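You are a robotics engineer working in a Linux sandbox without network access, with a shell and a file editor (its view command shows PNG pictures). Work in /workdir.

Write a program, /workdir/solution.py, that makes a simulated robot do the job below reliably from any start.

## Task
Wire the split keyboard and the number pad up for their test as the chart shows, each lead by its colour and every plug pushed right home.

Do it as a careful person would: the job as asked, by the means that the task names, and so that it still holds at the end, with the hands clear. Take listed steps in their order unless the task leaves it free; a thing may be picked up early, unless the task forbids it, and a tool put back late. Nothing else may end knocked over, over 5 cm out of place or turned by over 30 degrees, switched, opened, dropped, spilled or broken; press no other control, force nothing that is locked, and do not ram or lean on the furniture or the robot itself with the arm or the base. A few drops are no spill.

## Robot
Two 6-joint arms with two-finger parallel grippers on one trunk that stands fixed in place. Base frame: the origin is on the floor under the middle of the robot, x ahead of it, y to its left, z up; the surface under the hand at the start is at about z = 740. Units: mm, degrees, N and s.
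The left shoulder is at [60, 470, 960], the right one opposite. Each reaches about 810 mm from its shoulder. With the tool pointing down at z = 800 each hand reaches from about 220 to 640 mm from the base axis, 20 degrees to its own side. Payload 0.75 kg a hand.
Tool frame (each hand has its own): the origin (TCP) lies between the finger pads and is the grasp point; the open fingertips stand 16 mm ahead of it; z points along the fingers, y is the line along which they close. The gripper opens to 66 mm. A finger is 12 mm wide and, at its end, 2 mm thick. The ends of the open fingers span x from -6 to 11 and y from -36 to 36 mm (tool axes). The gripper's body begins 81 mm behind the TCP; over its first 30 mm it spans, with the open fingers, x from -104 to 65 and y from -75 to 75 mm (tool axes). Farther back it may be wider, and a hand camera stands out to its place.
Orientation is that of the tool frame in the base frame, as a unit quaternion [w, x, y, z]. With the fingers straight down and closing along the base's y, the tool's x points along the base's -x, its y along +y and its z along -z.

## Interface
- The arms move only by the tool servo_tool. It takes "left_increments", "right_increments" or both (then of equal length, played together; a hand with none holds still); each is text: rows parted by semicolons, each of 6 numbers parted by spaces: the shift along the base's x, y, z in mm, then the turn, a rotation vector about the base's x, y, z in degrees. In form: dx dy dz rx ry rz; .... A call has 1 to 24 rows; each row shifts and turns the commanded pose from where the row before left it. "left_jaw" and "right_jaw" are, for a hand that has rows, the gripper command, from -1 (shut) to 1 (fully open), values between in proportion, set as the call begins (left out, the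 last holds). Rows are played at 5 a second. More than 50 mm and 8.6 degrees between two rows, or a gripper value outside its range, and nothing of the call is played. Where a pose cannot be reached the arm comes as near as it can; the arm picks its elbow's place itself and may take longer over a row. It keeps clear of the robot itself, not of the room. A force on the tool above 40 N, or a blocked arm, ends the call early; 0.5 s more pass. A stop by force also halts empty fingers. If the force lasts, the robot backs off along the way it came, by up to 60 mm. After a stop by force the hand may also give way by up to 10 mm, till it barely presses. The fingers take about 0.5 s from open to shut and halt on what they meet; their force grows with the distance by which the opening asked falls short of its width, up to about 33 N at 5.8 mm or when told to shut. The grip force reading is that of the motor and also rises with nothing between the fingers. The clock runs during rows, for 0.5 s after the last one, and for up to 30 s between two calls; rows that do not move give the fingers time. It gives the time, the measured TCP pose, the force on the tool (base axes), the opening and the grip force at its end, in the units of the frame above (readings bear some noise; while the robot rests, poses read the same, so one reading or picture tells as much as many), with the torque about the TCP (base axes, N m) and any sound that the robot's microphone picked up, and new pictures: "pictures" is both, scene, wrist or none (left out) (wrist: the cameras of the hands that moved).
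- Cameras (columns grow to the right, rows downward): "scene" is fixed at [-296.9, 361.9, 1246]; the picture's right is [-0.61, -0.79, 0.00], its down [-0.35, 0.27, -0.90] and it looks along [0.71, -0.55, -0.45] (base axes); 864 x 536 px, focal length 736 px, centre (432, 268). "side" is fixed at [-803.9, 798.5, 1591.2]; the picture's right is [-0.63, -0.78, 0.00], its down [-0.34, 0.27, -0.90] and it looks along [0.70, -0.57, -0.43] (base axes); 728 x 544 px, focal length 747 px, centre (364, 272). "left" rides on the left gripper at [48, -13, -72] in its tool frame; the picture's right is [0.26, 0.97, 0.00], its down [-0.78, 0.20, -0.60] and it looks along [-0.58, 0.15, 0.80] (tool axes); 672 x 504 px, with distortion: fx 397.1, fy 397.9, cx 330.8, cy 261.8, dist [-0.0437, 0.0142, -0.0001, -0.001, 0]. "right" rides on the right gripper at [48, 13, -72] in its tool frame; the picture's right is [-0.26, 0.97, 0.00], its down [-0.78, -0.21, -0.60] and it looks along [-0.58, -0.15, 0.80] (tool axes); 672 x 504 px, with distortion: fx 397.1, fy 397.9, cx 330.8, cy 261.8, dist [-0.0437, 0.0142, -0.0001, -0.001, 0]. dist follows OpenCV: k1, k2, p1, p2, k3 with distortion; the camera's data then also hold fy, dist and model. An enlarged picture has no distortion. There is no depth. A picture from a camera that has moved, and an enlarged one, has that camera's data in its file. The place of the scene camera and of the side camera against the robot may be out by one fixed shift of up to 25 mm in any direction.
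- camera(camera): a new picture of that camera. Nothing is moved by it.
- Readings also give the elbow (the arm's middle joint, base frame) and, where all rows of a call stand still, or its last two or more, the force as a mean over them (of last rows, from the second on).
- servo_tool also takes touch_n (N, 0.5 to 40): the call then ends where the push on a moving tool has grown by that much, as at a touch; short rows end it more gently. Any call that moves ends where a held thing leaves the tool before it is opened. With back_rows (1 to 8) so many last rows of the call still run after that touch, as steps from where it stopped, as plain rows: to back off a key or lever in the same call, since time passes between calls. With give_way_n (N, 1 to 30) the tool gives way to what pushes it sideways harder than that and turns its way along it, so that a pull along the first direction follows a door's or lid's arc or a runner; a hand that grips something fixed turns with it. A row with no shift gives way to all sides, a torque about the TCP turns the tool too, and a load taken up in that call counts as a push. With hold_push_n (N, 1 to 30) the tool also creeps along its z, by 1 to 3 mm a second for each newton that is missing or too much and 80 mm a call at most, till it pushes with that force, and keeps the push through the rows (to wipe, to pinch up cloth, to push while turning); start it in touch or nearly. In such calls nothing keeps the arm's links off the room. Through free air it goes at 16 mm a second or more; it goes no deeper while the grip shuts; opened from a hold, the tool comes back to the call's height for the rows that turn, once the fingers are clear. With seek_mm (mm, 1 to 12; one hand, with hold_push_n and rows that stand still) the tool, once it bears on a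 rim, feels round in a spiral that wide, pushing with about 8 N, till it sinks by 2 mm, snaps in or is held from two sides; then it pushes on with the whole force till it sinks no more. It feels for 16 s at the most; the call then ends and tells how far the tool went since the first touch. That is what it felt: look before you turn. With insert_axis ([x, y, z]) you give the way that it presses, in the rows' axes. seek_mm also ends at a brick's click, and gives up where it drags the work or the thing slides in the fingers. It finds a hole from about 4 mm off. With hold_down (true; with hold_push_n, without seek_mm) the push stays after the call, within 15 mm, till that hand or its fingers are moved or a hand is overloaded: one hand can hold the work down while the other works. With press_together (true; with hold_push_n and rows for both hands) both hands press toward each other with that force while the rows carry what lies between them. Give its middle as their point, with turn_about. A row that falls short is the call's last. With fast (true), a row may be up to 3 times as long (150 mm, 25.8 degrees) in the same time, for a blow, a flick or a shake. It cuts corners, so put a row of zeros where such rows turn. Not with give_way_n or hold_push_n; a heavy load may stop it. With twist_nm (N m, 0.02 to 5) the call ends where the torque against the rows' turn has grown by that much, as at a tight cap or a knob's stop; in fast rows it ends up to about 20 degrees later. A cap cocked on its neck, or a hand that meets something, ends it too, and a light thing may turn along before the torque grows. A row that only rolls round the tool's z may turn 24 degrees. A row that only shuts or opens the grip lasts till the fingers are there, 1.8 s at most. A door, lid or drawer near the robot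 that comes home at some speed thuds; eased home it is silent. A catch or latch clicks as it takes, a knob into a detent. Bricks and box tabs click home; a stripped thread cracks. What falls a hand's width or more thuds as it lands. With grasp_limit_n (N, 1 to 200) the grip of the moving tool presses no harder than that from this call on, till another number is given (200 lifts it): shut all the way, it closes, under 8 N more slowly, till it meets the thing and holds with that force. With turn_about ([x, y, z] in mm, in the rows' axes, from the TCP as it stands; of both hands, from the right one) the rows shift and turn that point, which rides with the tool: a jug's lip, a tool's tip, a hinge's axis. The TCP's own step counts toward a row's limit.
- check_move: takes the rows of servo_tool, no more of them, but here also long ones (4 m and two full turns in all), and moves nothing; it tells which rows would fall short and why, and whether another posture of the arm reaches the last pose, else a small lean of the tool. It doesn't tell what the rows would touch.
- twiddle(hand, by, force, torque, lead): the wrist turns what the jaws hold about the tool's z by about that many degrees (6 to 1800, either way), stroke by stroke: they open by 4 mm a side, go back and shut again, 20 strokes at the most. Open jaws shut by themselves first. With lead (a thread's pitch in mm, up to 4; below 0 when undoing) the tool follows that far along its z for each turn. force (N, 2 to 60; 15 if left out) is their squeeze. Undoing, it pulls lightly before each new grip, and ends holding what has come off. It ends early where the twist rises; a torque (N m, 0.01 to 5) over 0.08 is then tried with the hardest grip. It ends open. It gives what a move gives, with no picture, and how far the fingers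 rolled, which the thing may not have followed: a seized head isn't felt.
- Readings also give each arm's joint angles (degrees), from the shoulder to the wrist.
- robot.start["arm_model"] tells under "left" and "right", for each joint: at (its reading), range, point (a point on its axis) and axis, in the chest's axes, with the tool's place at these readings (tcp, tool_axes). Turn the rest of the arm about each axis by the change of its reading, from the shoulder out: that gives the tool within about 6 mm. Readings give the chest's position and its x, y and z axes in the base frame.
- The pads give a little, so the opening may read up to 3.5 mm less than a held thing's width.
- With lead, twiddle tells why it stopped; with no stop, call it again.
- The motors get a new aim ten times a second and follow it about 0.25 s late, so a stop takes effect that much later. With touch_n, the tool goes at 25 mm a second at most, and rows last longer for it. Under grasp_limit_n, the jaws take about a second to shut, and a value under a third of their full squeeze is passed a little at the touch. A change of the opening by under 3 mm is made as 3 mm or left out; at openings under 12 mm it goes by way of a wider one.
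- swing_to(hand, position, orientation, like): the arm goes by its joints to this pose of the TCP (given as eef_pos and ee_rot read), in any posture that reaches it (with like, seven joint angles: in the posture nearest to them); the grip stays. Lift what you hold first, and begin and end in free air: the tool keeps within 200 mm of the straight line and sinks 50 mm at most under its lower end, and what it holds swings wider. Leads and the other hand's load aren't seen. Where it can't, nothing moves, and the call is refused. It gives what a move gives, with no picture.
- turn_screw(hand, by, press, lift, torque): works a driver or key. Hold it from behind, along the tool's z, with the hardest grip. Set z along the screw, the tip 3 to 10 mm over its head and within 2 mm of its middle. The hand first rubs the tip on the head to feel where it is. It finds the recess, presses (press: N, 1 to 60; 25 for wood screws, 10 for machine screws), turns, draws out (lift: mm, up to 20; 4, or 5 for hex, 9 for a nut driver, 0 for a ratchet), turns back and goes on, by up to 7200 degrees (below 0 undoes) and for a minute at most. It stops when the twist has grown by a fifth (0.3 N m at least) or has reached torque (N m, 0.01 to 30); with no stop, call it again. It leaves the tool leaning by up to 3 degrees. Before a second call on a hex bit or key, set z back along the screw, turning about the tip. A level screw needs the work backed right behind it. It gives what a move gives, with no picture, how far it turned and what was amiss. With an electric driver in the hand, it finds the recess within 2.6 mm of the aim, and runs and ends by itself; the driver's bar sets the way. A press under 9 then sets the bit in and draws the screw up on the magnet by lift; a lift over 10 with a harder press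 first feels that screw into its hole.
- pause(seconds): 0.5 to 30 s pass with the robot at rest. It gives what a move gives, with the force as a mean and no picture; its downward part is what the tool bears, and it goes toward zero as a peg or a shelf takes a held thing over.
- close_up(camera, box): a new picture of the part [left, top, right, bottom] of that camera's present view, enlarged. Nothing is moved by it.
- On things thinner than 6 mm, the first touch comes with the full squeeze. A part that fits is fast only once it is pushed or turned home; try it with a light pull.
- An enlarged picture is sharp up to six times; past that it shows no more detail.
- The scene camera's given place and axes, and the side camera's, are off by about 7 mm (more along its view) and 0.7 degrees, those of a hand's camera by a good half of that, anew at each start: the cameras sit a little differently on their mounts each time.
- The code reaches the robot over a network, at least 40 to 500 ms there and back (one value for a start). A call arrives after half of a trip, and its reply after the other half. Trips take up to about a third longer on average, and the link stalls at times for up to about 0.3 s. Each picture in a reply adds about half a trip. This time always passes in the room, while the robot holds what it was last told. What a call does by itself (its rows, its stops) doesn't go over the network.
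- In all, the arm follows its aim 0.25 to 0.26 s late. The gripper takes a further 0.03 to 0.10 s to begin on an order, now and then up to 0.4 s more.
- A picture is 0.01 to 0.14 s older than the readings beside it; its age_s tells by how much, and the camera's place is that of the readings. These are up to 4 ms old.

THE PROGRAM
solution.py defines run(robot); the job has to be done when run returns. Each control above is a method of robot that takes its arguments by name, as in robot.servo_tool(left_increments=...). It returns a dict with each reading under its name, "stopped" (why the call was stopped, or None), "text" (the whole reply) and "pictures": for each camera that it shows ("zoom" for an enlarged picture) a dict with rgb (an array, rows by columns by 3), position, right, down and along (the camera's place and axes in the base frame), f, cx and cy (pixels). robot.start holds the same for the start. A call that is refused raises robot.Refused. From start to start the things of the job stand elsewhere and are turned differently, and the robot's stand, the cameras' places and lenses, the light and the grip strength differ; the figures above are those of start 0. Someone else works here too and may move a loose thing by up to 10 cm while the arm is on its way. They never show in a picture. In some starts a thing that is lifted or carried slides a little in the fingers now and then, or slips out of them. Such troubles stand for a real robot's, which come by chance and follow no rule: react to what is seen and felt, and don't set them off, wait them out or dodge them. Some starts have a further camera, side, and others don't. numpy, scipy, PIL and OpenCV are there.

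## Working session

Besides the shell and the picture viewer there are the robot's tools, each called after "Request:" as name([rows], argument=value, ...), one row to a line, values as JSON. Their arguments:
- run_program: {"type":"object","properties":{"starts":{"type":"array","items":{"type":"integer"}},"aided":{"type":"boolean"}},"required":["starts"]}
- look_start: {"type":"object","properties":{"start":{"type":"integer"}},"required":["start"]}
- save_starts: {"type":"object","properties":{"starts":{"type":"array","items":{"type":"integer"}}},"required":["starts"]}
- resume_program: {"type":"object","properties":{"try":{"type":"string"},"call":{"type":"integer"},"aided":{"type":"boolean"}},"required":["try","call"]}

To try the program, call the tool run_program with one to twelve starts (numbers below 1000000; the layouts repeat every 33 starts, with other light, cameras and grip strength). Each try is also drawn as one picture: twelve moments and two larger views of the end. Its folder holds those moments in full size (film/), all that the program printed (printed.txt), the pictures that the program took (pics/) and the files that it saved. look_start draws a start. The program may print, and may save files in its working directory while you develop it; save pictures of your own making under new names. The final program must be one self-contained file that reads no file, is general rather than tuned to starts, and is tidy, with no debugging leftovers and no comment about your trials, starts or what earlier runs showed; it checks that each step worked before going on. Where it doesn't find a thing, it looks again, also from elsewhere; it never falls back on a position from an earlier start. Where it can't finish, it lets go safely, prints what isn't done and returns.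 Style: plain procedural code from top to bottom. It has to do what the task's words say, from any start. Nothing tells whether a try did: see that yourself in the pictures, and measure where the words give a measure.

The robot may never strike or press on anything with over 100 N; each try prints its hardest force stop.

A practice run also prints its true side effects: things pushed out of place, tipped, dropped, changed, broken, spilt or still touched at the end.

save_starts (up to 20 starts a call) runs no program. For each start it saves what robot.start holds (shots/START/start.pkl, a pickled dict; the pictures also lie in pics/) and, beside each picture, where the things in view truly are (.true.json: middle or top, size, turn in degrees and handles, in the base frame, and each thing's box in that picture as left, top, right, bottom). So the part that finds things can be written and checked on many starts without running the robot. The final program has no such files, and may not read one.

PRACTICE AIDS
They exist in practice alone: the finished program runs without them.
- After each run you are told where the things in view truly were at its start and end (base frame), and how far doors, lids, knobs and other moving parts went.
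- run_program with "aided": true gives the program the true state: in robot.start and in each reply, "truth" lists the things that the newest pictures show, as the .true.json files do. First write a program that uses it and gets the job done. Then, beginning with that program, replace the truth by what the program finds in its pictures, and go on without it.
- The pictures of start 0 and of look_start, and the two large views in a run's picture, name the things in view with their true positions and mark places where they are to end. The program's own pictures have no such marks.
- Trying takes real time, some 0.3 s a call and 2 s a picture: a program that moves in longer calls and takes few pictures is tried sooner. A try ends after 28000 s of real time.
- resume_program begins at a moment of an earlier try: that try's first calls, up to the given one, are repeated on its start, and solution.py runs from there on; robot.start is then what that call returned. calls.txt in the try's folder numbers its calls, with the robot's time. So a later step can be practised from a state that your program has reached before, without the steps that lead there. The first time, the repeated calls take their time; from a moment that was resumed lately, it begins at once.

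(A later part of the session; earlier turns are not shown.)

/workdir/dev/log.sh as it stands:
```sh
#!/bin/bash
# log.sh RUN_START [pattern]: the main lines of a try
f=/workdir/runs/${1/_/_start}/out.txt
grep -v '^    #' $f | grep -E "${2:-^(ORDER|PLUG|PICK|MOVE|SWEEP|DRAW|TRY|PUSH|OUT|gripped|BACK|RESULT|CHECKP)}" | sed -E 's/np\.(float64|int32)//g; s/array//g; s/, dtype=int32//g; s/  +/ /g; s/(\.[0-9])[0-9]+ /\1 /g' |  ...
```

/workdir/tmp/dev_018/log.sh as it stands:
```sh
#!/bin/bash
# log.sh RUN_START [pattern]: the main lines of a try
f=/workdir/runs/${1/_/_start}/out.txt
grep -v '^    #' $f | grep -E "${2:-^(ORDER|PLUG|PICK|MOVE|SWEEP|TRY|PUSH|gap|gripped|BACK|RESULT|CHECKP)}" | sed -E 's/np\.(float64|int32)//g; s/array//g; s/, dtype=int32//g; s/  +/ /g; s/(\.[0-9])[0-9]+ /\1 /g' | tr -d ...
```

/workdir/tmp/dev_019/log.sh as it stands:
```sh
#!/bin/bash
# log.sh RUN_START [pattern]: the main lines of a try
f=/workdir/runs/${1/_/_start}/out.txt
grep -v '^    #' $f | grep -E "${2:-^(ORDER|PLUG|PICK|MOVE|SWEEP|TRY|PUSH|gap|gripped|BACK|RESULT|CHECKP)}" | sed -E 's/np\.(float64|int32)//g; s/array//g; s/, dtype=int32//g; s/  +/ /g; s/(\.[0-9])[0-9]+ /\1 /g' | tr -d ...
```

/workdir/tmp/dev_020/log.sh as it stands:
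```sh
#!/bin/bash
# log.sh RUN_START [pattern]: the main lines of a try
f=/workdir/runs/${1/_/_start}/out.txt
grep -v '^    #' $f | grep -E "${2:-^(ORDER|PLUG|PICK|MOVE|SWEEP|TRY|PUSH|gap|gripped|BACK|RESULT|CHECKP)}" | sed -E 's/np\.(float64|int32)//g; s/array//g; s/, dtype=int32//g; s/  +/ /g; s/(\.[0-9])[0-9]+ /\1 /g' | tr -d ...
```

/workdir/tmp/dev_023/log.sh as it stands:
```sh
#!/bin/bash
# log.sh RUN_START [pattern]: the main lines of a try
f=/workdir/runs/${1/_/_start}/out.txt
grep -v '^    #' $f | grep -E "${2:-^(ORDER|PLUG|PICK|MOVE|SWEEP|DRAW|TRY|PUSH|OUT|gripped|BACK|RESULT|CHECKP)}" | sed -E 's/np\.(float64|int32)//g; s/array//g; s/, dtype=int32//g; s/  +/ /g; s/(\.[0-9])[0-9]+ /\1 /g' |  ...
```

Request:
run_program(starts=[4,6,12,2,8,17,29,14], aided=true)

```text
start 4: the program ran to its end; ended at 1582 s after 1085 calls; force stops 2, the hardest at 40 N; side effects: none; picture: runs/029_start4/film.png
truly, at the start (base frame, mm): red test lead middle [461.0, 57.0, 743.0]; red small jack plug middle [488.0, 209.0, 745.0], turned -10.0 degrees; red small jack plug middle [436.0, -95.0, 745.0], turned 170.0 degrees; blue test lead middle [410.0, -132.0, 742.0]; blue narrow usb plug middle [354.0, 102.0, 744.0], turned 15.0 degrees; blue wide usb plug middle [453.0, -369.0, 745.0], turned -172.0 degrees; yellow test lead middle [345.0, 57.0, 743.0]; yellow narrow usb plug middle [308.0, 218.0, 744.0], turned 13.0 degrees; yellow wide usb plug middle [381.0, -105.0, 745.0], turned -167.0 degrees; white test lead middle [472.0, -407.0, 743.0]; white large jack plug middle [477.0, -240.0, 747.0], turned 2.0 degrees; white large jack plug middle [466.0, -574.0, 747.0], turned 178.0 degrees; black test lead middle [485.0, -306.0, 744.0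]; black power plug middle [489.0, -130.0, 746.0], turned -4.0 degrees; black power plug middle [507.0, -479.0, 746.0], turned -167.0 degrees; left keyboard half middle [569.0, 19.0, 786.0], turned 93.0 degrees
truly, at the end (base frame, mm): red test lead middle [424.0, 90.0, 769.0]; red small jack plug middle [508.0, 129.0, 780.0], turned -87.0 degrees; red small jack plug middle [509.0, 54.0, 780.0], turned 86.0 degrees; blue test lead middle [416.0, -103.0, 760.0]; blue narrow usb plug middle [505.0, -15.0, 780.0], turned -91.0 degrees; blue wide usb plug middle [505.0, -256.0, 780.0], turned -90.0 degrees; yellow test lead middle [469.0, -222.0, 783.0]; yellow narrow usb plug middle [505.0, -115.0, 780.0], turned -90.0 degrees; yellow wide usb plug middle [504.0, -212.0, 780.0], turned -77.0 degrees; white test lead middle [429.0, -367.0, 767.0]; white large jack plug middle [516.0, -304.0, 780.0], turned -91.0 degrees; white large jack plug middle [516.0, -447.0, 780.0], turned 90.0 degrees; black test lead middle [471.0, -401.0, 784.0]; black power plug middle [505.0, -543.0, 780.0], turned -101.0 degrees; black power plug middle [505.0, -350.0, 780.0], turned -97.0 degrees; right keyboard half middle [570.0, 167.0, 786.0], turned 93.0 degrees

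start 6: the program ran to its end; ended at 1650 s after 1050 calls; force stops 0; side effects: none; picture: runs/029_start6/film.png
truly, at the start (base frame, mm): red test lead middle [492.0, 69.0, 743.0]; red small jack plug middle [487.0, 222.0, 745.0], turned 2.0 degrees; red small jack plug middle [498.0, -85.0, 745.0], turned -178.0 degrees; blue test lead middle [323.0, -60.0, 742.0]; blue narrow usb plug middle [298.0, 179.0, 744.0], turned 6.0 degrees; blue wide usb plug middle [348.0, -300.0, 745.0], turned -174.0 degrees; yellow test lead middle [412.0, 114.0, 743.0]; yellow narrow usb plug middle [402.0, 279.0, 744.0], turned 3.0 degrees; yellow wide usb plug middle [421.0, -53.0, 745.0], turned -177.0 degrees; white test lead middle [455.0, -310.0, 745.0]; white large jack plug middle [430.0, -146.0, 747.0], turned -1.0 degrees; white large jack plug middle [468.0, -475.0, 747.0], turned 171.0 degrees; black test lead middle [420.0, -374.0, 743.0]; black power plug middle [481.0, -208.0, 746.0], turned -20.0 degrees; black power plug middle [377.0, -544.0, 746.0], turned 169.0 degrees; left keyboard half middle [555.0, 73.0, 786.0], turned 95.0 degrees
truly, at the end (base frame, mm): red test lead middle [417.0, 140.0, 767.0]; red small jack plug middle [491.0, 186.0, 778.0], turned -90.0 degrees; red small jack plug middle [509.0, 109.0, 780.0], turned 90.0 degrees; blue test lead middle [393.0, -86.0, 758.0]; blue narrow usb plug middle [505.0, 40.0, 780.0], turned -90.0 degrees; blue wide usb plug middle [505.0, -206.0, 780.0], turned -90.0 degrees; yellow test lead middle [418.0, -120.0, 762.0]; yellow narrow usb plug middle [505.0, -72.0, 780.0], turned -90.0 degrees; yellow wide usb plug middle [505.0, -158.0, 780.0], turned -90.0 degrees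; white test lead middle [425.0, -328.0, 768.0]; white large jack plug middle [516.0, -254.0, 780.0], turned -90.0 degrees; white large jack plug middle [513.0, -397.0, 780.0], turned -90.0 degrees; black test lead middle [480.0, -396.0, 777.0]; black power plug middle [505.0, -303.0, 780.0], turned -89.0 degrees; black power plug middle [505.0, -495.0, 780.0], turned -95.0 degrees; right keyboard half middle [554.0, 222.0, 785.0], turned 91.0 degrees
Not done: the white lead is not in the OUT socket of the microphone.

start 12: the program ran to its end; ended at 972 s after 757 calls; force stops 0; side effects: none; picture: runs/029_start12/film.png
truly, at the start (base frame, mm): red test lead middle [411.0, 101.0, 744.0]; red small jack plug middle [392.0, 254.0, 745.0], turned 4.0 degrees; red small jack plug middle [429.0, -52.0, 745.0], turned -176.0 degrees; blue test lead middle [295.0, -89.0, 742.0]; blue narrow usb plug middle [302.0, 151.0, 744.0], turned -2.0 degrees; blue wide usb plug middle [288.0, -331.0, 745.0], turned 178.0 degrees; yellow test lead middle [397.0, 104.0, 743.0]; yellow narrow usb plug middle [455.0, 259.0, 744.0], turned -21.0 degrees; yellow wide usb plug middle [338.0, -52.0, 745.0], turned 159.0 degrees; white test lead middle [420.0, -388.0, 743.0]; white large jack plug middle [397.0, -223.0, 747.0], turned 8.0 degrees; white large jack plug middle [446.0, -553.0, 747.0], turned -172.0 degrees; black test lead middle [392.0, -304.0, 743.0]; black power plug middle [365.0, -130.0, 746.0], turned 9.0 degrees; black power plug middle [420.0, -479.0, 746.0], turned -171.0 degrees; left keyboard half middle [500.0, 77.0, 785.0], turned 86.0 degrees
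truly, at the end (base frame, mm): red test lead middle [358.0, 152.0, 766.0]; red small jack plug middle [441.0, 194.0, 778.0], turned -90.0 degrees; red small jack plug middle [441.0, 113.0, 778.0], turned 89.0 degrees; blue test lead middle [335.0, -83.0, 757.0]; blue narrow usb plug middle [437.0, 43.0, 778.0], turned -90.0 degrees; blue wide usb plug middle [455.0, -206.0, 780.0], turned -90.0 degrees; yellow test lead middle [368.0, -111.0, 762.0]; yellow narrow usb plug middle [455.0, -65.0, 780.0], turned -90.0 degrees; yellow wide usb plug middle [455.0, -158.0, 780.0], turned -90.0 degrees; white test lead middle [399.0, -320.0, 768.0]; white large jack plug middle [466.0, -254.0, 780.0], turned -90.0 degrees; white large jack plug middle [466.0, -397.0, 780.0], turned 90.0 degrees; black test lead middle [374.0, -399.0, 764.0]; black power plug middle [455.0, -302.0, 780.0], turned -90.0 degrees; black power plug middle [456.0, -497.0, 780.0], turned -90.0 degrees; right keyboard half middle [505.0, 229.0, 785.0], turned 90.0 degrees

start 2: the program ran to its end; ended at 1945 s after 1392 calls; force stops 3, the hardest at 40 N; side effects: none; picture: runs/029_start2/film.png
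truly, at the start (base frame, mm): red test lead middle [430.0, 125.0, 743.0]; red small jack plug middle [400.0, 276.0, 745.0], turned 11.0 degrees; red small jack plug middle [461.0, -25.0, 745.0], turned -169.0 degrees; blue test lead middle [354.0, -94.0, 742.0]; blue narrow usb plug middle [405.0, 141.0, 744.0], turned -12.0 degrees; blue wide usb plug middle [302.0, -330.0, 745.0], turned 168.0 degrees; yellow test lead middle [324.0, -1.0, 743.0]; yellow narrow usb plug middle [291.0, 161.0, 744.0], turned 12.0 degrees; yellow wide usb plug middle [359.0, -163.0, 745.0], turned -167.0 degrees; white test lead middle [397.0, -369.0, 743.0]; white large jack plug middle [403.0, -202.0, 747.0], turned -2.0 degrees; white large jack plug middle [394.0, -536.0, 747.0], turned 179.0 degrees; black test lead middle [241.0, -308.0, 743.0]; black power plug middle [241.0, -131.0, 746.0], turned 0.0 degrees; black power plug middle [243.0, -485.0, 746.0], turned -180.0 degrees; left keyboard half middle [515.0, 75.0, 786.0], turned 95.0 degrees
truly, at the end (base frame, mm): red test lead middle [375.0, 152.0, 764.0]; red small jack plug middle [458.0, 184.0, 780.0], turned -90.0 degrees; red small jack plug middle [459.0, 113.0, 780.0], turned -89.0 degrees; blue test lead middle [344.0, -80.0, 759.0]; blue narrow usb plug middle [455.0, 44.0, 780.0], turned -90.0 degrees; blue wide usb plug middle [455.0, -206.0, 780.0], turned -90.0 degrees; yellow test lead middle [369.0, -115.0, 762.0]; yellow narrow usb plug middle [455.0, -63.0, 780.0], turned -90.0 degrees; yellow wide usb plug middle [455.0, -158.0, 780.0], turned -90.0 degrees; white test lead middle [376.0, -321.0, 773.0]; white large jack plug middle [466.0, -254.0, 780.0], turned -90.0 degrees; white large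 jack plug middle [466.0, -397.0, 780.0], turned -91.0 degrees; black test lead middle [374.0, -405.0, 765.0]; black power plug middle [455.0, -303.0, 780.0], turned -89.0 degrees; black power plug middle [455.0, -497.0, 780.0], turned -90.0 degrees; right keyboard half middle [523.0, 219.0, 786.0], turned 90.0 degrees
Not done: the blue lead is not in the USB socket of the left half.
Not done: the red lead is not in the LINK socket of the right half.

start 8: the program ran to its end; ended at 931 s after 688 calls; force stops 0; side effects: none; picture: runs/029_start8/film.png
truly, at the start (base frame, mm): red test lead middle [413.0, 113.0, 743.0]; red small jack plug middle [443.0, 264.0, 745.0], turned -11.0 degrees; red small jack plug middle [384.0, -38.0, 745.0], turned 169.0 degrees; blue test lead middle [299.0, -108.0, 742.0]; blue narrow usb plug middle [258.0, 125.0, 744.0], turned 20.0 degrees; blue wide usb plug middle [307.0, -349.0, 745.0], turned 180.0 degrees; yellow test lead middle [325.0, 55.0, 743.0]; yellow narrow usb plug middle [281.0, 215.0, 744.0], turned 16.0 degrees; yellow wide usb plug middle [368.0, -106.0, 745.0], turned -165.0 degrees; white test lead middle [409.0, -270.0, 743.0]; white large jack plug middle [426.0, -104.0, 747.0], turned -6.0 degrees; white large jack plug middle [394.0, -436.0, 747.0], turned 174.0 degrees; black test lead middle [322.0, -374.0, 743.0]; black power plug middle [322.0, -197.0, 746.0], turned 0.0 degrees; black power plug middle [323.0, -551.0, 746.0], turned -180.0 degrees; left keyboard half middle [506.0, 69.0, 786.0], turned 88.0 degrees
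truly, at the end (base frame, mm): red test lead middle [374.0, 145.0, 769.0]; red small jack plug middle [459.0, 185.0, 780.0], turned -90.0 degrees; red small jack plug middle [459.0, 103.0, 780.0], turned -91.0 degrees; blue test lead middle [342.0, -85.0, 758.0]; blue narrow usb plug middle [455.0, 34.0, 780.0], turned -90.0 degrees; blue wide usb plug middle [455.0, -206.0, 780.0], turned -90.0 degrees; yellow test lead middle [369.0, -116.0, 762.0]; yellow narrow usb plug middle [455.0, -65.0, 780.0], turned -90.0 degrees; yellow wide usb plug middle [455.0, -158.0, 780.0], turned -90.0 degrees; white test lead middle [417.0, -326.0, 759.0]; white large jack plug middle [466.0, -254.0, 780.0], turned -88.0 degrees; white large jack plug middle [466.0, -397.0, 780.0], turned -90.0 degrees; black test lead middle [374.0, -400.0, 765.0]; black power plug middle [456.0, -302.0, 780.0], turned -91.0 degrees; black power plug middle [455.0, -497.0, 780.0], turned -90.0 degrees; right keyboard half middle [523.0, 220.0, 786.0], turned 90.0 degrees

start 17: the program ran to its end; ended at 927 s after 757 calls; force stops 3, the hardest at 54 N; side effects: none; picture: runs/029_start17/film.png
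truly, at the start (base frame, mm): red test lead middle [378.0, 146.0, 743.0]; red small jack plug middle [349.0, 297.0, 745.0], turned 11.0 degrees; red small jack plug middle [410.0, -5.0, 745.0], turned -169.0 degrees; blue test lead middle [255.0, -97.0, 742.0]; blue narrow usb plug middle [241.0, 143.0, 744.0], turned 3.0 degrees; blue wide usb plug middle [269.0, -338.0, 745.0], turned -177.0 degrees; yellow test lead middle [292.0, 38.0, 743.0]; yellow narrow usb plug middle [287.0, 204.0, 744.0], turned 2.0 degrees; yellow wide usb plug middle [297.0, -128.0, 745.0], turned -178.0 degrees; white test lead middle [392.0, -314.0, 743.0]; white large jack plug middle [394.0, -147.0, 747.0], turned 2.0 degrees; white large jack plug middle [354.0, -475.0, 747.0], turned 156.0 degrees; black test lead middle [427.0, -401.0, 743.0]; black power plug middle [459.0, -228.0, 746.0], turned -16.0 degrees; black power plug middle [428.0, -576.0, 746.0], turned -175.0 degrees; left keyboard half middle [514.0, 72.0, 786.0], turned 90.0 degrees
truly, at the end (base frame, mm): red test lead middle [394.0, 161.0, 762.0]; red small jack plug middle [459.0, 179.0, 780.0], turned -90.0 degrees; red small jack plug middle [459.0, 107.0, 780.0], turned 88.0 degrees; blue test lead middle [342.0, -85.0, 758.0]; blue narrow usb plug middle [455.0, 37.0, 780.0], turned -89.0 degrees; blue wide usb plug middle [455.0, -206.0, 780.0], turned -90.0 degrees; yellow test lead middle [368.0, -119.0, 762.0]; yellow narrow usb plug middle [455.0, -71.0, 780.0], turned -90.0 degrees; yellow wide usb plug middle [455.0, -158.0, 780.0], turned -90.0 degrees; white test lead middle [382.0, -332.0, 763.0]; white large jack plug middle [466.0, -254.0, 780.0], turned 89.0 degrees; white large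 jack plug middle [466.0, -397.0, 780.0], turned -90.0 degrees; black test lead middle [374.0, -402.0, 763.0]; black power plug middle [455.0, -302.0, 780.0], turned -89.0 degrees; black power plug middle [456.0, -497.0, 780.0], turned -90.0 degrees; right keyboard half middle [523.0, 214.0, 786.0], turned 90.0 degrees

start 29: the program ran to its end; ended at 992 s after 712 calls; force stops 0; side effects: none; picture: runs/029_start29/film.png
truly, at the start (base frame, mm): red test lead middle [398.0, 144.0, 745.0]; red small jack plug middle [382.0, 297.0, 745.0], turned 1.0 degrees; red small jack plug middle [438.0, -4.0, 745.0], turned -161.0 degrees; blue test lead middle [255.0, -105.0, 742.0]; blue narrow usb plug middle [261.0, 135.0, 744.0], turned -2.0 degrees; blue wide usb plug middle [248.0, -346.0, 745.0], turned 178.0 degrees; yellow test lead middle [380.0, 8.0, 743.0]; yellow narrow usb plug middle [431.0, 165.0, 744.0], turned -17.0 degrees; yellow wide usb plug middle [333.0, -152.0, 745.0], turned 163.0 degrees; white test lead middle [409.0, -275.0, 743.0]; white large jack plug middle [398.0, -108.0, 747.0], turned 4.0 degrees; white large jack plug middle [422.0, -441.0, 747.0], turned -176.0 degrees; black test lead middle [375.0, -418.0, 743.0]; black power plug middle [349.0, -244.0, 746.0], turned 9.0 degrees; black power plug middle [403.0, -593.0, 746.0], turned -171.0 degrees; number pad middle [508.0, -60.0, 786.0], turned 88.0 degrees
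truly, at the end (base frame, mm): red test lead middle [373.0, 133.0, 773.0]; red small jack plug middle [457.0, 177.0, 780.0], turned -83.0 degrees; red small jack plug middle [459.0, 110.0, 780.0], turned -90.0 degrees; blue test lead middle [343.0, -79.0, 758.0]; blue narrow usb plug middle [455.0, 40.0, 780.0], turned -90.0 degrees; blue wide usb plug middle [455.0, -206.0, 780.0], turned -90.0 degrees; yellow test lead middle [371.0, -103.0, 761.0]; yellow narrow usb plug middle [455.0, -71.0, 780.0], turned -90.0 degrees; yellow wide usb plug middle [455.0, -158.0, 780.0], turned -90.0 degrees; white test lead middle [401.0, -315.0, 765.0]; white large jack plug middle [466.0, -254.0, 780.0], turned -89.0 degrees; white large jack plug middle [466.0, -397.0, 780.0], turned -90.0 degrees; black test lead middle [374.0, -403.0, 763.0]; black power plug middle [456.0, -302.0, 780.0], turned -90.0 degrees; black power plug middle [456.0, -497.0, 780.0], turned -90.0 degrees; right keyboard half middle [516.0, 219.0, 786.0], turned 97.0 degrees

start 14: the program ran to its end; ended at 1380 s after 1070 calls; force stops 4, the hardest at 48 N; side effects: none; picture: runs/029_start14/film.png
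truly, at the start (base frame, mm): red test lead middle [413.0, 147.0, 743.0]; red small jack plug middle [428.0, 300.0, 745.0], turned -5.0 degrees; red small jack plug middle [400.0, -7.0, 745.0], turned 175.0 degrees; blue test lead middle [246.0, -19.0, 742.0]; blue narrow usb plug middle [250.0, 222.0, 744.0], turned -1.0 degrees; blue wide usb plug middle [242.0, -260.0, 745.0], turned 179.0 degrees; yellow test lead middle [356.0, -2.0, 743.0]; yellow narrow usb plug middle [363.0, 163.0, 744.0], turned -2.0 degrees; yellow wide usb plug middle [349.0, -169.0, 745.0], turned 178.0 degrees; white test lead middle [416.0, -262.0, 743.0]; white large jack plug middle [416.0, -95.0, 747.0], turned 1.0 degrees; white large jack plug middle [422.0, -428.0, 747.0], turned -178.0 degrees; black test lead middle [411.0, -406.0, 748.0]; black power plug middle [462.0, -241.0, 746.0], turned -7.0 degrees; black power plug middle [365.0, -574.0, 746.0], turned 177.0 degrees; left keyboard half middle [511.0, 73.0, 786.0], turned 94.0 degrees
truly, at the end (base frame, mm): red test lead middle [374.0, 148.0, 769.0]; red small jack plug middle [459.0, 185.0, 780.0], turned -91.0 degrees; red small jack plug middle [459.0, 109.0, 780.0], turned 91.0 degrees; blue test lead middle [343.0, -84.0, 758.0]; blue narrow usb plug middle [455.0, 39.0, 780.0], turned -90.0 degrees; blue wide usb plug middle [456.0, -206.0, 780.0], turned -90.0 degrees; yellow test lead middle [368.0, -114.0, 762.0]; yellow narrow usb plug middle [455.0, -65.0, 780.0], turned -90.0 degrees; yellow wide usb plug middle [455.0, -158.0, 780.0], turned -90.0 degrees; white test lead middle [386.0, -336.0, 765.0]; white large jack plug middle [466.0, -254.0, 780.0], turned 90.0 degrees; white large jack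 plug middle [466.0, -397.0, 780.0], turned -90.0 degrees; black test lead middle [377.0, -393.0, 766.0]; black power plug middle [456.0, -302.0, 780.0], turned 90.0 degrees; black power plug middle [456.0, -497.0, 780.0], turned 87.0 degrees; right keyboard half middle [523.0, 220.0, 786.0], turned 90.0 degrees
```

```bash
cd /workdir; for r in runs/00[0-9]_* runs/01[0-9]_* runs/020_* runs/021_*; do rm -rf $r/pics $r/v; done; rm -rf runs/02[2-8]_*/pics; df -h /workdir | tail -1; grep -hE 'hardest press|leant' runs/029_*/out.txt | head -3; dev/log.sh 029_4 '^(ORDER|PLUG|PICK|MOVE|SWEEP|DRAW|TRY|PUSH|BACK|CHECKP|gripped.*False)' 140 | sed -E 's/ T\[.*//' | head -130; ls runs/029_start4/film | head -30
```

```text
/dev/vda        252G   31G   51G  39% /
ORDER [(black, tester, None), (black, supply, None), (white, tester, -134), (white, microphone, None), (yellow, tester, None), (yellow, numb
CHECKPOINT 201 black tester
PLUG black power [ 507.5 -474.0 749.14] -75.9 roll -5.4 tester room 14.2
PLUG black power [ 509.6 -472.5 742.44] -76.7 roll -0.2 tester room 12.1
PLUG black power [ 509.2 -469.7 740.34] -78.0 roll -1.1 tester room 12.5
PLUG black power [ 507.8 -474.1 748.61] -76.2 roll 7.2 tester room 13.9
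SWEEP right 25 -1 behind 90 room 32.2 length 25
PLUG black power [ 487. -467.9 749.09] -59.5 roll -10.5 tester room 34.7
MOVE to [ 422.1 -468.5 749.0 0. 0. -59.53] 0
PICK right {17.0, 20.0, 15.0, 0.0, 11.9, 24.9, 0.0, 0.0}
PLUG black power [ 410.4 -454.1 749.95] -63.2 roll 0.1 tester room 111.3
PICK right {17.0, 20.0, 0.0, 0.0, 11.9, 24.9, 0.0, 0.0}
TRY power tester right 20 home True [ 9.6 -0.0 0.46]
CHECKPOINT 278 black supply
CHECKPOINT 356 white tester
PLUG white large jack [ 467.6 -243.5 749.12] 82.8 roll -1.3 tester room 54.1
MOVE to [ 371.7 -262.6 749.1 0. 0. 82.87] 0
PICK right {17.0, 5.0, 0.0, 0.0, 14.8, 24.3, 1.8, 6.0}
PLUG white large jack [ 363.5 -267.1 748.39] 111.8 roll -2.4 tester room 158.2
PICK right {17.0, 20.0, 0.0, 0.0, 14.8, 27.8, 0.0, 0.0}
DRAW [ 366.7 -272.7 824.64] [ 366.2 -141.4 822.92] -134.05
TRY large jack tester right 20 home True [30.7 0.3 1.55]
CHECKPOINT 418 white microphone
PLUG white large jack [ 433.4 -453.6 747.95] -82.3 roll -0.4 microphone room 88.3
MOVE to [ 386.8 -470.3 747.9 0. 0. -82.3 ] 0
PICK right {17.0, 5.0, 0.0, 0.0, 14.8, 27.8, 0.0, 0.0}
PLUG white large jack [ 383.6 -456.1 747.75] -98.0 roll -3.7 microphone room 138.1
PICK right {17.0, 20.0, 0.0, 0.0, 14.8, 27.8, 0.0, 0.0}
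TRY large jack microphone right 20 home True [30.3 0.1 1.54]
CHECKPOINT 478 yellow tester
PLUG yellow wide usb [378.2 -99.0 743.57] -76.8 roll -1.8 tester room 142.8
PICK right {17.0, 20.0, 0.0, 0.0, 16.0, 29.0, 0.0, 0.0}
TRY wide usb tester right 20 home True [ 9.3 -0.0 1.26]
CHECKPOINT 516 yellow number pad
PLUG yellow narrow usb [334.2 51.8 745.11] 106.0 roll 0.5 number pad room 182.1
PICK right {17.0, 20.0, 0.0, 0.0, 15.0, 28.0, 0.0, 0.0}
TRY narrow usb number pad right 20 home True [ 6.9 -0.1 0.22]
CHECKPOINT 563 blue tester
MOVE to [355. 258.4 742.9 0. 0. 90. ] 0
PICK left {17.0, 20.0, 0.0, 0.0, 15.0, 28.0, 0.0, 0.0}
PLUG blue wide usb [ 414.4 -230.7 742.72] -80.0 roll 1.1 tester room 107.3
PICK right {13.0, 20.0, 0.0, 0.0, 16.0, 27.0, 1.0, 2.5}
TRY wide usb tester right 20 home True [ 8.7 -0.0 0.56]
CHECKPOINT 625 blue left half
PLUG blue narrow usb [365.8 155.0 741.95] 87.3 roll -0.5 left half room 154.9
MOVE to [413.1 -11.7 741.9 0. 0. 20. ] 0
PICK left {17.0, 20.0, 0.0, 0.0, 15.0, 28.0, 0.0, 0.0}
PLUG blue narrow usb [394.3 -6.8 748.15] -8.3 roll 11.1 left half room 122.0
PICK right {17.0, 30.0, 0.0, 0.0, 15.0, 28.0, 0.0, 0.0}
PLUG blue narrow usb [394.5 -7.0 747.66] -8.5 roll -39.0 left half room 121.8
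MOVE to [353.8 -98.5 747.6 0. 0. -8.5 ] 0
PICK right {39.0, 20.0, 0.0, 0.0, 5.5, 18.5, 0.0, 0.0}
PLUG blue narrow usb [337.8 -93.3 748.12] -12.9 roll -41.0 left half room 183.2
PICK right {17.0, 30.0, 0.0, 0.0, 15.0, 24.5, 1.8, 6.0}
TRY narrow usb left half right 30 home True [ 6.3 -0.2 0.57]
CHECKPOINT 714 red right half
PLUG red small jack [492.0 204.0 746.38] 77.5 roll -0.7 right half room 28.6
MOVE to [454.9 193.3 746.3 0. 0. 45. ] 0
PICK left {39.0, 20.0, -8.0, 0.0, 5.5, 18.5, 0.0, 0.0}
PLUG red small jack [450.1 186.3 744.6 ] 53.5 roll 0.8 right half room 70.6
PICK left {17.0, 20.0, 0.0, 0.0, 10.9, 23.9, 0.0, 0.0}
DRAW [441.9 187.5 824.1 ] [437.2 359.7 827.71] 369.01
TRY small jack right half left 20 home True [13.5 2.6 0.78]
CHECKPOINT 782 red left half
PLUG red small jack [412.5 69.4 744.11] -86.9 roll -0.9 left half room 103.8
PICK left {17.0, 30.0, 0.0, 0.0, 10.9, 23.9, 0.0, 0.0}
TRY small jack left half left 30 home True [18.3 5.6 -0.06]
CHECKPOINT 821 black tester
CHECKPOINT 825 black supply
PLUG black power [ 442.2 -148.0 743.09] 45.1 roll 0.0 supply room 78.8
PICK right {17.0, 20.0, 0.0, 0.0, 11.9, 24.9, 0.0, 0.0}
TRY power supply right 20 home True [10.0 0.0 0. ]
CHECKPOINT 932 white tester
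CHECKPOINT 935 white microphone
CHECKPOINT 938 yellow tester
CHECKPOINT 941 yellow number pad
PLUG yellow narrow usb [ 480.5 -151.4 743.8 ] 37.6 roll 1.1 number pad room 40.5
MOVE to [ 426.0 -107.9 743.8 0. 0. 37.6 ] 0
PICK right {39.0, 20.0, 0.0, 0.0, 5.5, 18.5, 0.0, 0.0}
PLUG yellow narrow usb [ 414.8 -126.2 744.12] 49.4 roll 1.2 number pad room 106.1
PICK right {17.0, 20.0, 0.0, 0.0, 15.0, 28.0, 0.0, 0.0}
TRY narrow usb number pad right 20 home True [ 6.8 -0.1 0.05]
CHECKPOINT 1018 blue tester
CHECKPOINT 1021 blue left half
PUSH AGAIN -0.4 True False
CHECKPOINT 1044 red right half
CHECKPOINT 1048 red left half
CHECKPOINT 1051 black tester
CHECKPOINT 1055 black supply
CHECKPOINT 1058 white tester
CHECKPOINT 1061 white microphone
CHECKPOINT 1064 yellow tester
CHECKPOINT 1067 yellow number pad
CHECKPOINT 1070 blue tester
CHECKPOINT 1073 blue left half
CHECKPOINT 1076 red right half
CHECKPOINT 1080 red left half
00_0s.png
01_50s.png
02_98s.png
03_163s.png
04_255s.png
05_396s.png
06_549s.png
07_713s.png
08_879s.png
09_1085s.png
10_1335s.png
11_1582s.png
```

View /workdir/runs/029_start4/film.png

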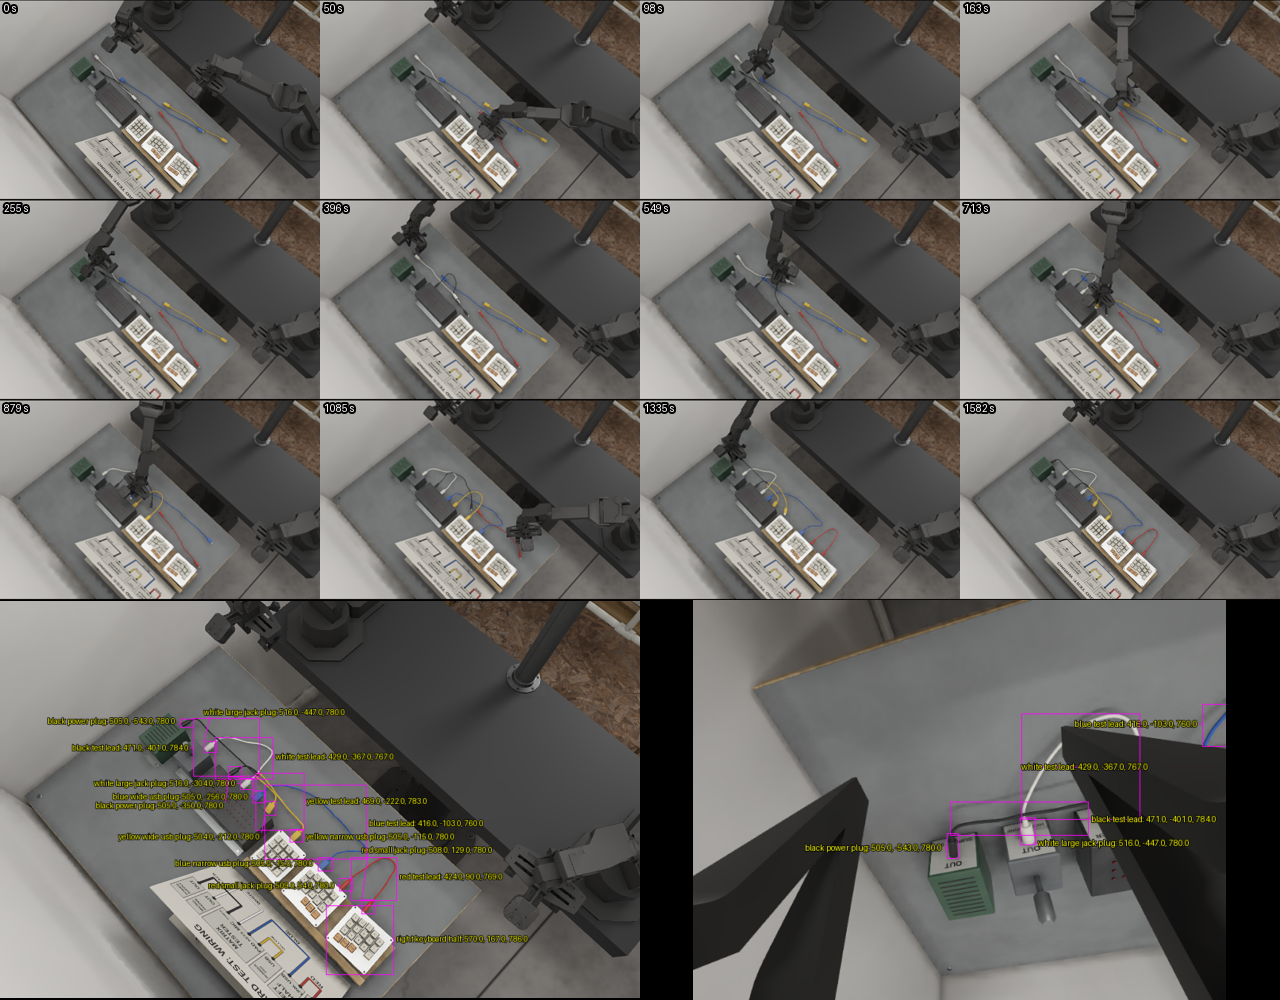

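```bash
cd /workdir; grep -nE '^(down on black|   fit black|overview|ORDER|CHECKP|PLUG black|SWEEP|    #[0-9]+ . [0-9]+ .*DUMMY)' runs/029_start4/out.txt | sed -E 's/np\.(float64|int32)//g; s/array//g; s/, dtype=int32//g; s/  +/ /g' | cut -c1-200 | head -75
```

```text
99:overview -10 -240 [[(0.23, (261), (-546)), (0.43, (531), (-474)), (0.51, (503), (-446)), (0.14, (525), (-566))]]
101:overview -10 -60 [[(0.23, (261), (-546)), (0.43, (531), (-474)), (0.51, (503), (-446)), (0.14, (525), (-566)), (0.55, (505), (-472)), (0.49, (259), (-418)), (0.27, (529), (-508)), (0.39, (497), (-
103:overview -10 120 [[(0.23, (261), (-546)), (0.43, (531), (-474)), (0.51, (503), (-446)), (0.14, (525), (-566)), (0.55, (505), (-472)), (0.49, (259), (-418)), (0.27, (529), (-508)), (0.39, (497), (-
106:overview -10 300 [[(0.23, (261), (-546)), (0.43, (531), (-474)), (0.51, (503), (-446)), (0.14, (525), (-566)), (0.55, (505), (-472)), (0.49, (259), (-418)), (0.27, (529), (-508)), (0.39, (497), (-
108:overview -10 460 [[(0.23, (261), (-546)), (0.43, (531), (-474)), (0.51, (503), (-446)), (0.14, (525), (-566)), (0.55, (505), (-472)), (0.49, (259), (-418)), (0.27, (529), (-508)), (0.39, (497), (-
135:down on black [ 483. -122. 745.93] 55 [(0.49, ([ 5, -11])), (0.47, ([9, 5])), (0.47, ([ 1, -29])), (0.37, ([-45, 25]))]
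136: fit black power [ 489.82 -135.27 734.08] -97.54 roll -0.48 0.19 [0.09, 0.07]
137: fit black power [ 489.9 -116.2 750.92] 74.50 roll 0.05 0.16 [0.14, 0.07, 0.06]
138: fit black power [ 486.98 -151.7 738.75] 83.25 roll -0.41 0.23 [0.19, 0.17, 0.11]
140:overview -10 -60 [[(0.14, (525), (-566)), (0.23, (261), (-546)), (0.27, (529), (-508)), (0.35, (455), (288)), (0.37, (263), (138)), (0.39, (525), (190)), (0.39, (497), (-446)), (0.4, (527), (208))
142:overview 0 -60 [[(0.14, (525), (-566)), (0.23, (261), (-546)), (0.27, (529), (-508)), (0.35, (455), (288)), (0.37, (263), (138)), (0.39, (525), (190)), (0.39, (497), (-446)), (0.4, (527), (208)), 
144:down on black [ 505. -472. 745.93] 55 [(0.52, ([ 3, -1])), (0.41, ([ 1, 15])), (0.41, ([-7, 45])), (0.38, ([33, -7])), (0.36, ([ 29, -37]))]
145: fit black power [ 507.72 -473.94 748.83] -75.84 roll -5.19 0.80 [0.73, 0.56, 0.49]
153:down on black [ 505. -472. 745.93] 55 [(0.49, ([ 3, -1])), (0.42, ([-1, 25])), (0.38, ([-7, 51])), (0.37, ([33, -5])), (0.36, ([ 31, -39]))]
154: fit black power [ 496.93 -414.15 742.63] 101.58 roll -0.31 0.33 [0.24, 0.24, 0.18]
156:overview -10 -240 [[(-0.15, (455), (288)), (-0.13, (263), (138)), (-0.11, (525), (190)), (-0.1, (527), (208)), (-0.1, (261), (-28)), (-0.09, (527), (178)), (-0.08, (265), (26)), (-0.08, (527), (19
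158:overview 0 -240 [[(-0.15, (455), (288)), (-0.13, (263), (138)), (-0.11, (525), (190)), (-0.1, (527), (208)), (-0.1, (261), (-28)), (-0.09, (527), (178)), (-0.08, (265), (26)), (-0.08, (527), (196)
160:overview -24 -240 [[(-0.15, (455), (288)), (-0.13, (263), (138)), (-0.11, (525), (190)), (-0.1, (527), (208)), (-0.1, (261), (-28)), (-0.09, (527), (178)), (-0.08, (265), (26)), (-0.08, (527), (19
162:down on black [ 531. -474. 745.93] 55 [(0.49, ([-23, -1])), (0.42, ([-27, 27])), (0.37, ([41, -7])), (0.36, ([ 7, -5])), (0.36, ([ 3, -37])), (0.36, ([23, -7]))]
163: fit black power [ 566.99 -482.21 754.72] 174.33 roll -0.68 0.16 [0.15, 0.07, 0.07]
165:overview -10 -60 [[(-0.15, (455), (288)), (-0.13, (263), (138)), (-0.11, (525), (190)), (-0.1, (527), (208)), (-0.1, (261), (-28)), (-0.09, (527), (178)), (-0.08, (265), (26)), (-0.08, (527), (196
167:down on black [ 261. -546. 745.93] 55 []
169:overview 0 -60 [[(-0.15, (455), (288)), (-0.13, (263), (138)), (-0.11, (525), (190)), (-0.1, (527), (208)), (-0.1, (261), (-28)), (-0.09, (527), (178)), (-0.08, (265), (26)), (-0.08, (527), (196))
171:down on black [ 527. -508. 745.93] 55 [(0.5, ([ 7, 35])), (0.47, ([-19, 33])), (0.42, ([29, 37])), (0.35, ([ 23, -45]))]
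172: fit black power [ 555.35 -470.72 746.17] 6.06 roll -1.00 0.10 [0.09]
174:overview -24 -60 [[(-0.15, (455), (288)), (-0.13, (263), (138)), (-0.11, (525), (190)), (-0.1, (527), (208)), (-0.1, (261), (-28)), (-0.09, (527), (178)), (-0.08, (265), (26)), (-0.08, (527), (196
176:down on black [ 525. -566. 745.93] 55 [(0.43, ([25, 29])), (0.42, ([-49, -23])), (0.36, ([ 15, -17])), (0.36, ([-5, 37]))]
177: fit black power [ 557. -535.91 731. ] -90.62 roll 0.58 0.35 [0.34, 0.16, 0.15]
178: fit black power [ 475.91 -587.68 748.44] 86.54 roll -0.11 0.29 [0.26, 0.21, 0.18]
179: fit black power [ 534. -581.49 754.93] 167.57 roll -0.36 0.31 [0.3, 0.23, 0.21]
181:overview -10 120 [[(-0.15, (455), (288)), (-0.13, (263), (138)), (-0.11, (525), (190)), (-0.1, (527), (208)), (-0.1, (261), (-28)), (-0.09, (527), (178)), (-0.08, (265), (26)), (-0.08, (527), (196
183:down on black [ 569. -472. 745.93] 55 [(0.41, ([ 5, -9])), (0.4, ([-31, -7])), (0.38, ([-47, -13])), (0.37, ([-33, -39]))]
184: fit black power [ 582.45 -483.32 732.27] -0.30 roll -2.70 0.22 [0.21, 0.13, 0.1]
186:overview 0 120 [[(-0.15, (455), (288)), (-0.13, (263), (138)), (-0.11, (525), (190)), (-0.1, (527), (208)), (-0.1, (261), (-28)), (-0.09, (527), (178)), (-0.08, (265), (26)), (-0.08, (527), (196))
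188:down on black [ 503. -446. 745.93] 55 [(0.46, ([-17, 51])), (0.42, ([ 13, -21])), (0.41, ([ 1, -1])), (0.39, ([-5, 21])), (0.36, ([ 19, -39]))]
189: fit black power [ 481.5 -395.53 759.22] -94.26 roll -1.43 0.32 [0.25, 0.18, 0.15]
191:overview -24 120 [[(-0.15, (455), (288)), (-0.13, (263), (138)), (-0.11, (525), (190)), (-0.1, (527), (208)), (-0.1, (261), (-28)), (-0.09, (527), (178)), (-0.08, (265), (26)), (-0.08, (527), (196
193:down on black [ 259. -418. 745.93] 55 []
196:overview -10 300 [[(-0.15, (455), (288)), (-0.13, (263), (138)), (-0.11, (525), (190)), (-0.1, (527), (208)), (-0.1, (261), (-28)), (-0.09, (527), (178)), (-0.08, (265), (26)), (-0.08, (527), (196
198:overview 0 300 [[(-0.15, (455), (288)), (-0.13, (263), (138)), (-0.12, (527), (202)), (-0.11, (525), (190)), (-0.1, (527), (208)), (-0.1, (261), (-28)), (-0.1, (259), (-30)), (-0.09, (527), (178))
200:overview -24 300 [[(-0.15, (455), (288)), (-0.13, (263), (138)), (-0.12, (527), (202)), (-0.11, (531), (202)), (-0.11, (525), (190)), (-0.1, (527), (208)), (-0.1, (261), (-28)), (-0.1, (259), (-30
203:down on black [ 551. -412. 745.93] 55 [(0.4, ([-17, 41]))]
204: fit black power [ 529.56 -372.83 760.72] 20.64 roll -0.71 0.30 [0.23, 0.22]
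207:overview -10 460 [[(-0.15, (455), (288)), (-0.13, (263), (138)), (-0.12, (527), (202)), (-0.12, (251), (14)), (-0.11, (531), (202)), (-0.11, (525), (190)), (-0.1, (527), (208)), (-0.1, (261), (-28
209:overview 0 460 [[(-0.15, (455), (288)), (-0.13, (261), (122)), (-0.13, (263), (138)), (-0.12, (527), (202)), (-0.12, (251), (14)), (-0.11, (531), (202)), (-0.11, (525), (190)), (-0.1, (527), (208)
211:overview -24 460 [[(-0.15, (455), (288)), (-0.14, (447), (290)), (-0.13, (261), (122)), (-0.13, (263), (138)), (-0.12, (527), (202)), (-0.12, (251), (14)), (-0.11, (531), (202)), (-0.11, (525), (1
214:down on black [ 531. -376. 745.93] 55 [(0.47, ([-49, -17])), (0.39, ([-47, -1])), (0.36, ([ 7, -1])), (0.36, ([35, -3]))]
215: fit black power [ 483.09 -393.8 746.2 ] 84.46 roll 0.18 0.26 [0.2, 0.09]
216: fit black power [ 486.58 -375.7 732.08] 88.86 roll 0.23 0.28 [0.21, 0.11]
217: fit black power [ 532.73 -376.09 756.08] 176.63 roll -1.75 0.33 [0.3, 0.25, 0.22]
219:down on black [ 483. -122. 745.93] 55 [(0.48, ([ 1, -29])), (0.44, ([ 5, -11])), (0.44, ([9, 7])), (0.36, ([-45, 25]))]
220: fit black power [ 487.04 -151.81 737.45] 83.87 roll -0.38 0.22 [0.18, 0.17, 0.08]
221: fit black power [ 487.61 -132.49 746.63] 80.07 roll -0.79 0.19 [0.17, 0.11, 0.07]
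222: fit black power [ 488.47 -115.28 756.83] 75.50 roll 0.79 0.15 [0.14, 0.07, 0.06]
224:down on black [ 255. -294. 745.93] 55 []
228:ORDER [('black', 'tester', None), ('black', 'supply', None), ('white', 'tester', -134), ('white', 'microphone', None), ('yellow', 'tester', None), ('yellow', 'number pad', None), ('blue', 'tester'
229:CHECKPOINT 201 black tester
234:down on black [ 507.72 -473.94 748.83] 130 [(0.46, ([0, 0])), (0.43, ([65, -7])), (0.43, ([-4, 26])), (0.39, ([-8, 46])), (0.39, ([29, -5])), (0.37, ([ 27, -37])), (0.37, ([-28, -83]))]
235: fit black power [ 507.5 -474.02 749.14] -75.98 roll -5.40 0.80 [0.64, 0.56, 0.49]
236:PLUG black power [ 507.5 -474.02 749.14] -75.98 roll -5.40 tester room 14.29 T[489.0, -130.0, 746.0]/-4.0/90 [507.0, -479.0, 746.0]/-167.0/90
238:down on black [ 507.5 -474.02 749.14] 130 [(0.46, ([0, 4])), (0.42, ([65, -7])), (0.4, ([29, -1])), (0.39, ([-4, 26])), (0.38, ([-22, 82])), (0.38, ([-8, 46])), (0.37, ([ 11, -83])), (0.36, ([11, 
239: fit black power [ 509.61 -472.54 742.44] -76.77 roll -0.27 0.67 [0.59, 0.47, 0.41]
240:PLUG black power [ 509.61 -472.54 742.44] -76.77 roll -0.27 tester room 12.18 T[489.0, -130.0, 746.0]/-4.0/90 [507.0, -479.0, 746.0]/-167.0/90
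242:down on black [ 509.61 -472.54 742.44] 130 [(0.44, ([-4, 6])), (0.4, ([-6, 24])), (0.39, ([-10, 44])), (0.39, ([27, -5])), (0.38, ([ 9, -85])), (0.38, ([-24, 78])), (0.38, ([ 9, -3])), (0.37, ([63
243: fit black power [ 509.22 -469.73 740.34] -78.02 roll -1.16 0.49 [0.34, 0.26, 0.19]
244:PLUG black power [ 509.22 -469.73 740.34] -78.02 roll -1.16 tester room 12.57 T[489.0, -130.0, 746.0]/-4.0/90 [507.0, -479.0, 746.0]/-167.0/90
246:down on black [ 509.22 -469.73 740.34] 130 [(0.48, ([-2, -3])), (0.42, ([-6, 22])), (0.39, ([-12, 46])), (0.39, ([-26, 72])), (0.38, ([ 25, -41])), (0.37, ([ 9, -89])), (0.36, ([-28, 120])), (0.35
247: fit black power [ 507.84 -474.1 748.61] -76.24 roll 7.25 0.80 [0.62, 0.54, 0.47]
248:PLUG black power [ 507.84 -474.1 748.61] -76.24 roll 7.25 tester room 13.95 T[489.0, -130.0, 746.0]/-4.0/90 [507.0, -479.0, 746.0]/-167.0/90
249:SWEEP right 25 -1 behind 90 room 32.27 length 25
251: fit black power [ 510.68 -476.85 744.31] -74.42 roll -1.62 0.62 [0.55, 0.14, 0.1, -0.01]
260:down on black [ 501.23 -476.85 744.31] 130 [(0.6, ([-14, 8])), (0.52, ([-48, 112])), (0.49, ([-38, 54])), (0.48, ([-48, 76])), (0.47, ([-50, 96])), (0.46, ([71, -3])), (0.43, ([33, 0])), (0.37, ([
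261: fit black power [ 487. -467.95 749.09] -59.53 roll -10.55 0.78 [0.7, 0.52, 0.46]
262:PLUG black power [ 487. -467.95 749.09] -59.53 roll -10.55 tester room 34.79 T[488.0, -131.0, 746.0]/-4.0/90 [486.0, -473.0, 747.0]/-151.0/88
266: fit black power [ 489.35 -471.47 744.99] -61.74 roll 0.46 0.77 [0.77, 0.69, 0.67, 0.34]
```

```bash
cd /workdir; sed -n '133,139p;233,249p' runs/029_start4/out.txt | cut -c1-110 | grep '#'; python dev/view.py 029_4:109p,110p,111p,112p,115p,116p 3 520
```

```text
    #108 r 4 at [ 475.38 -122.92  886.83] aim [ 3.43 -2.82  3.67] F [-14. -10.  -0.] w 66.00  t166/163
    #113 r 9 at [ 321.09 -335.54 1002.19] aim [-1.47 -5.75 -0.51] F [7. 4. 0.] w 66.00  t171/168
    #205 r 8 at [ 469.39 -475.79  883.2 ] aim [-1.38 -2.53 -3.43] F [-1. -0.  2.] w 66.00  t289/261
    #208 r 2 at [ 473.6  -474.59  884.43] aim [3.23 1.29 9.02] F [-1. -1. -4.] w 66.00  t291/264
    #211 r 2 at [ 471.88 -472.88  884.33] aim [-0.2   1.46  6.66] F [11. -2. -2.] w 66.00  t294/267
    #214 r 2 at [ 471.75 -469.97  884.44] aim [-0.04  1.6   6.96] F [ 6. -1. -2.] w 66.00  t296/270
```

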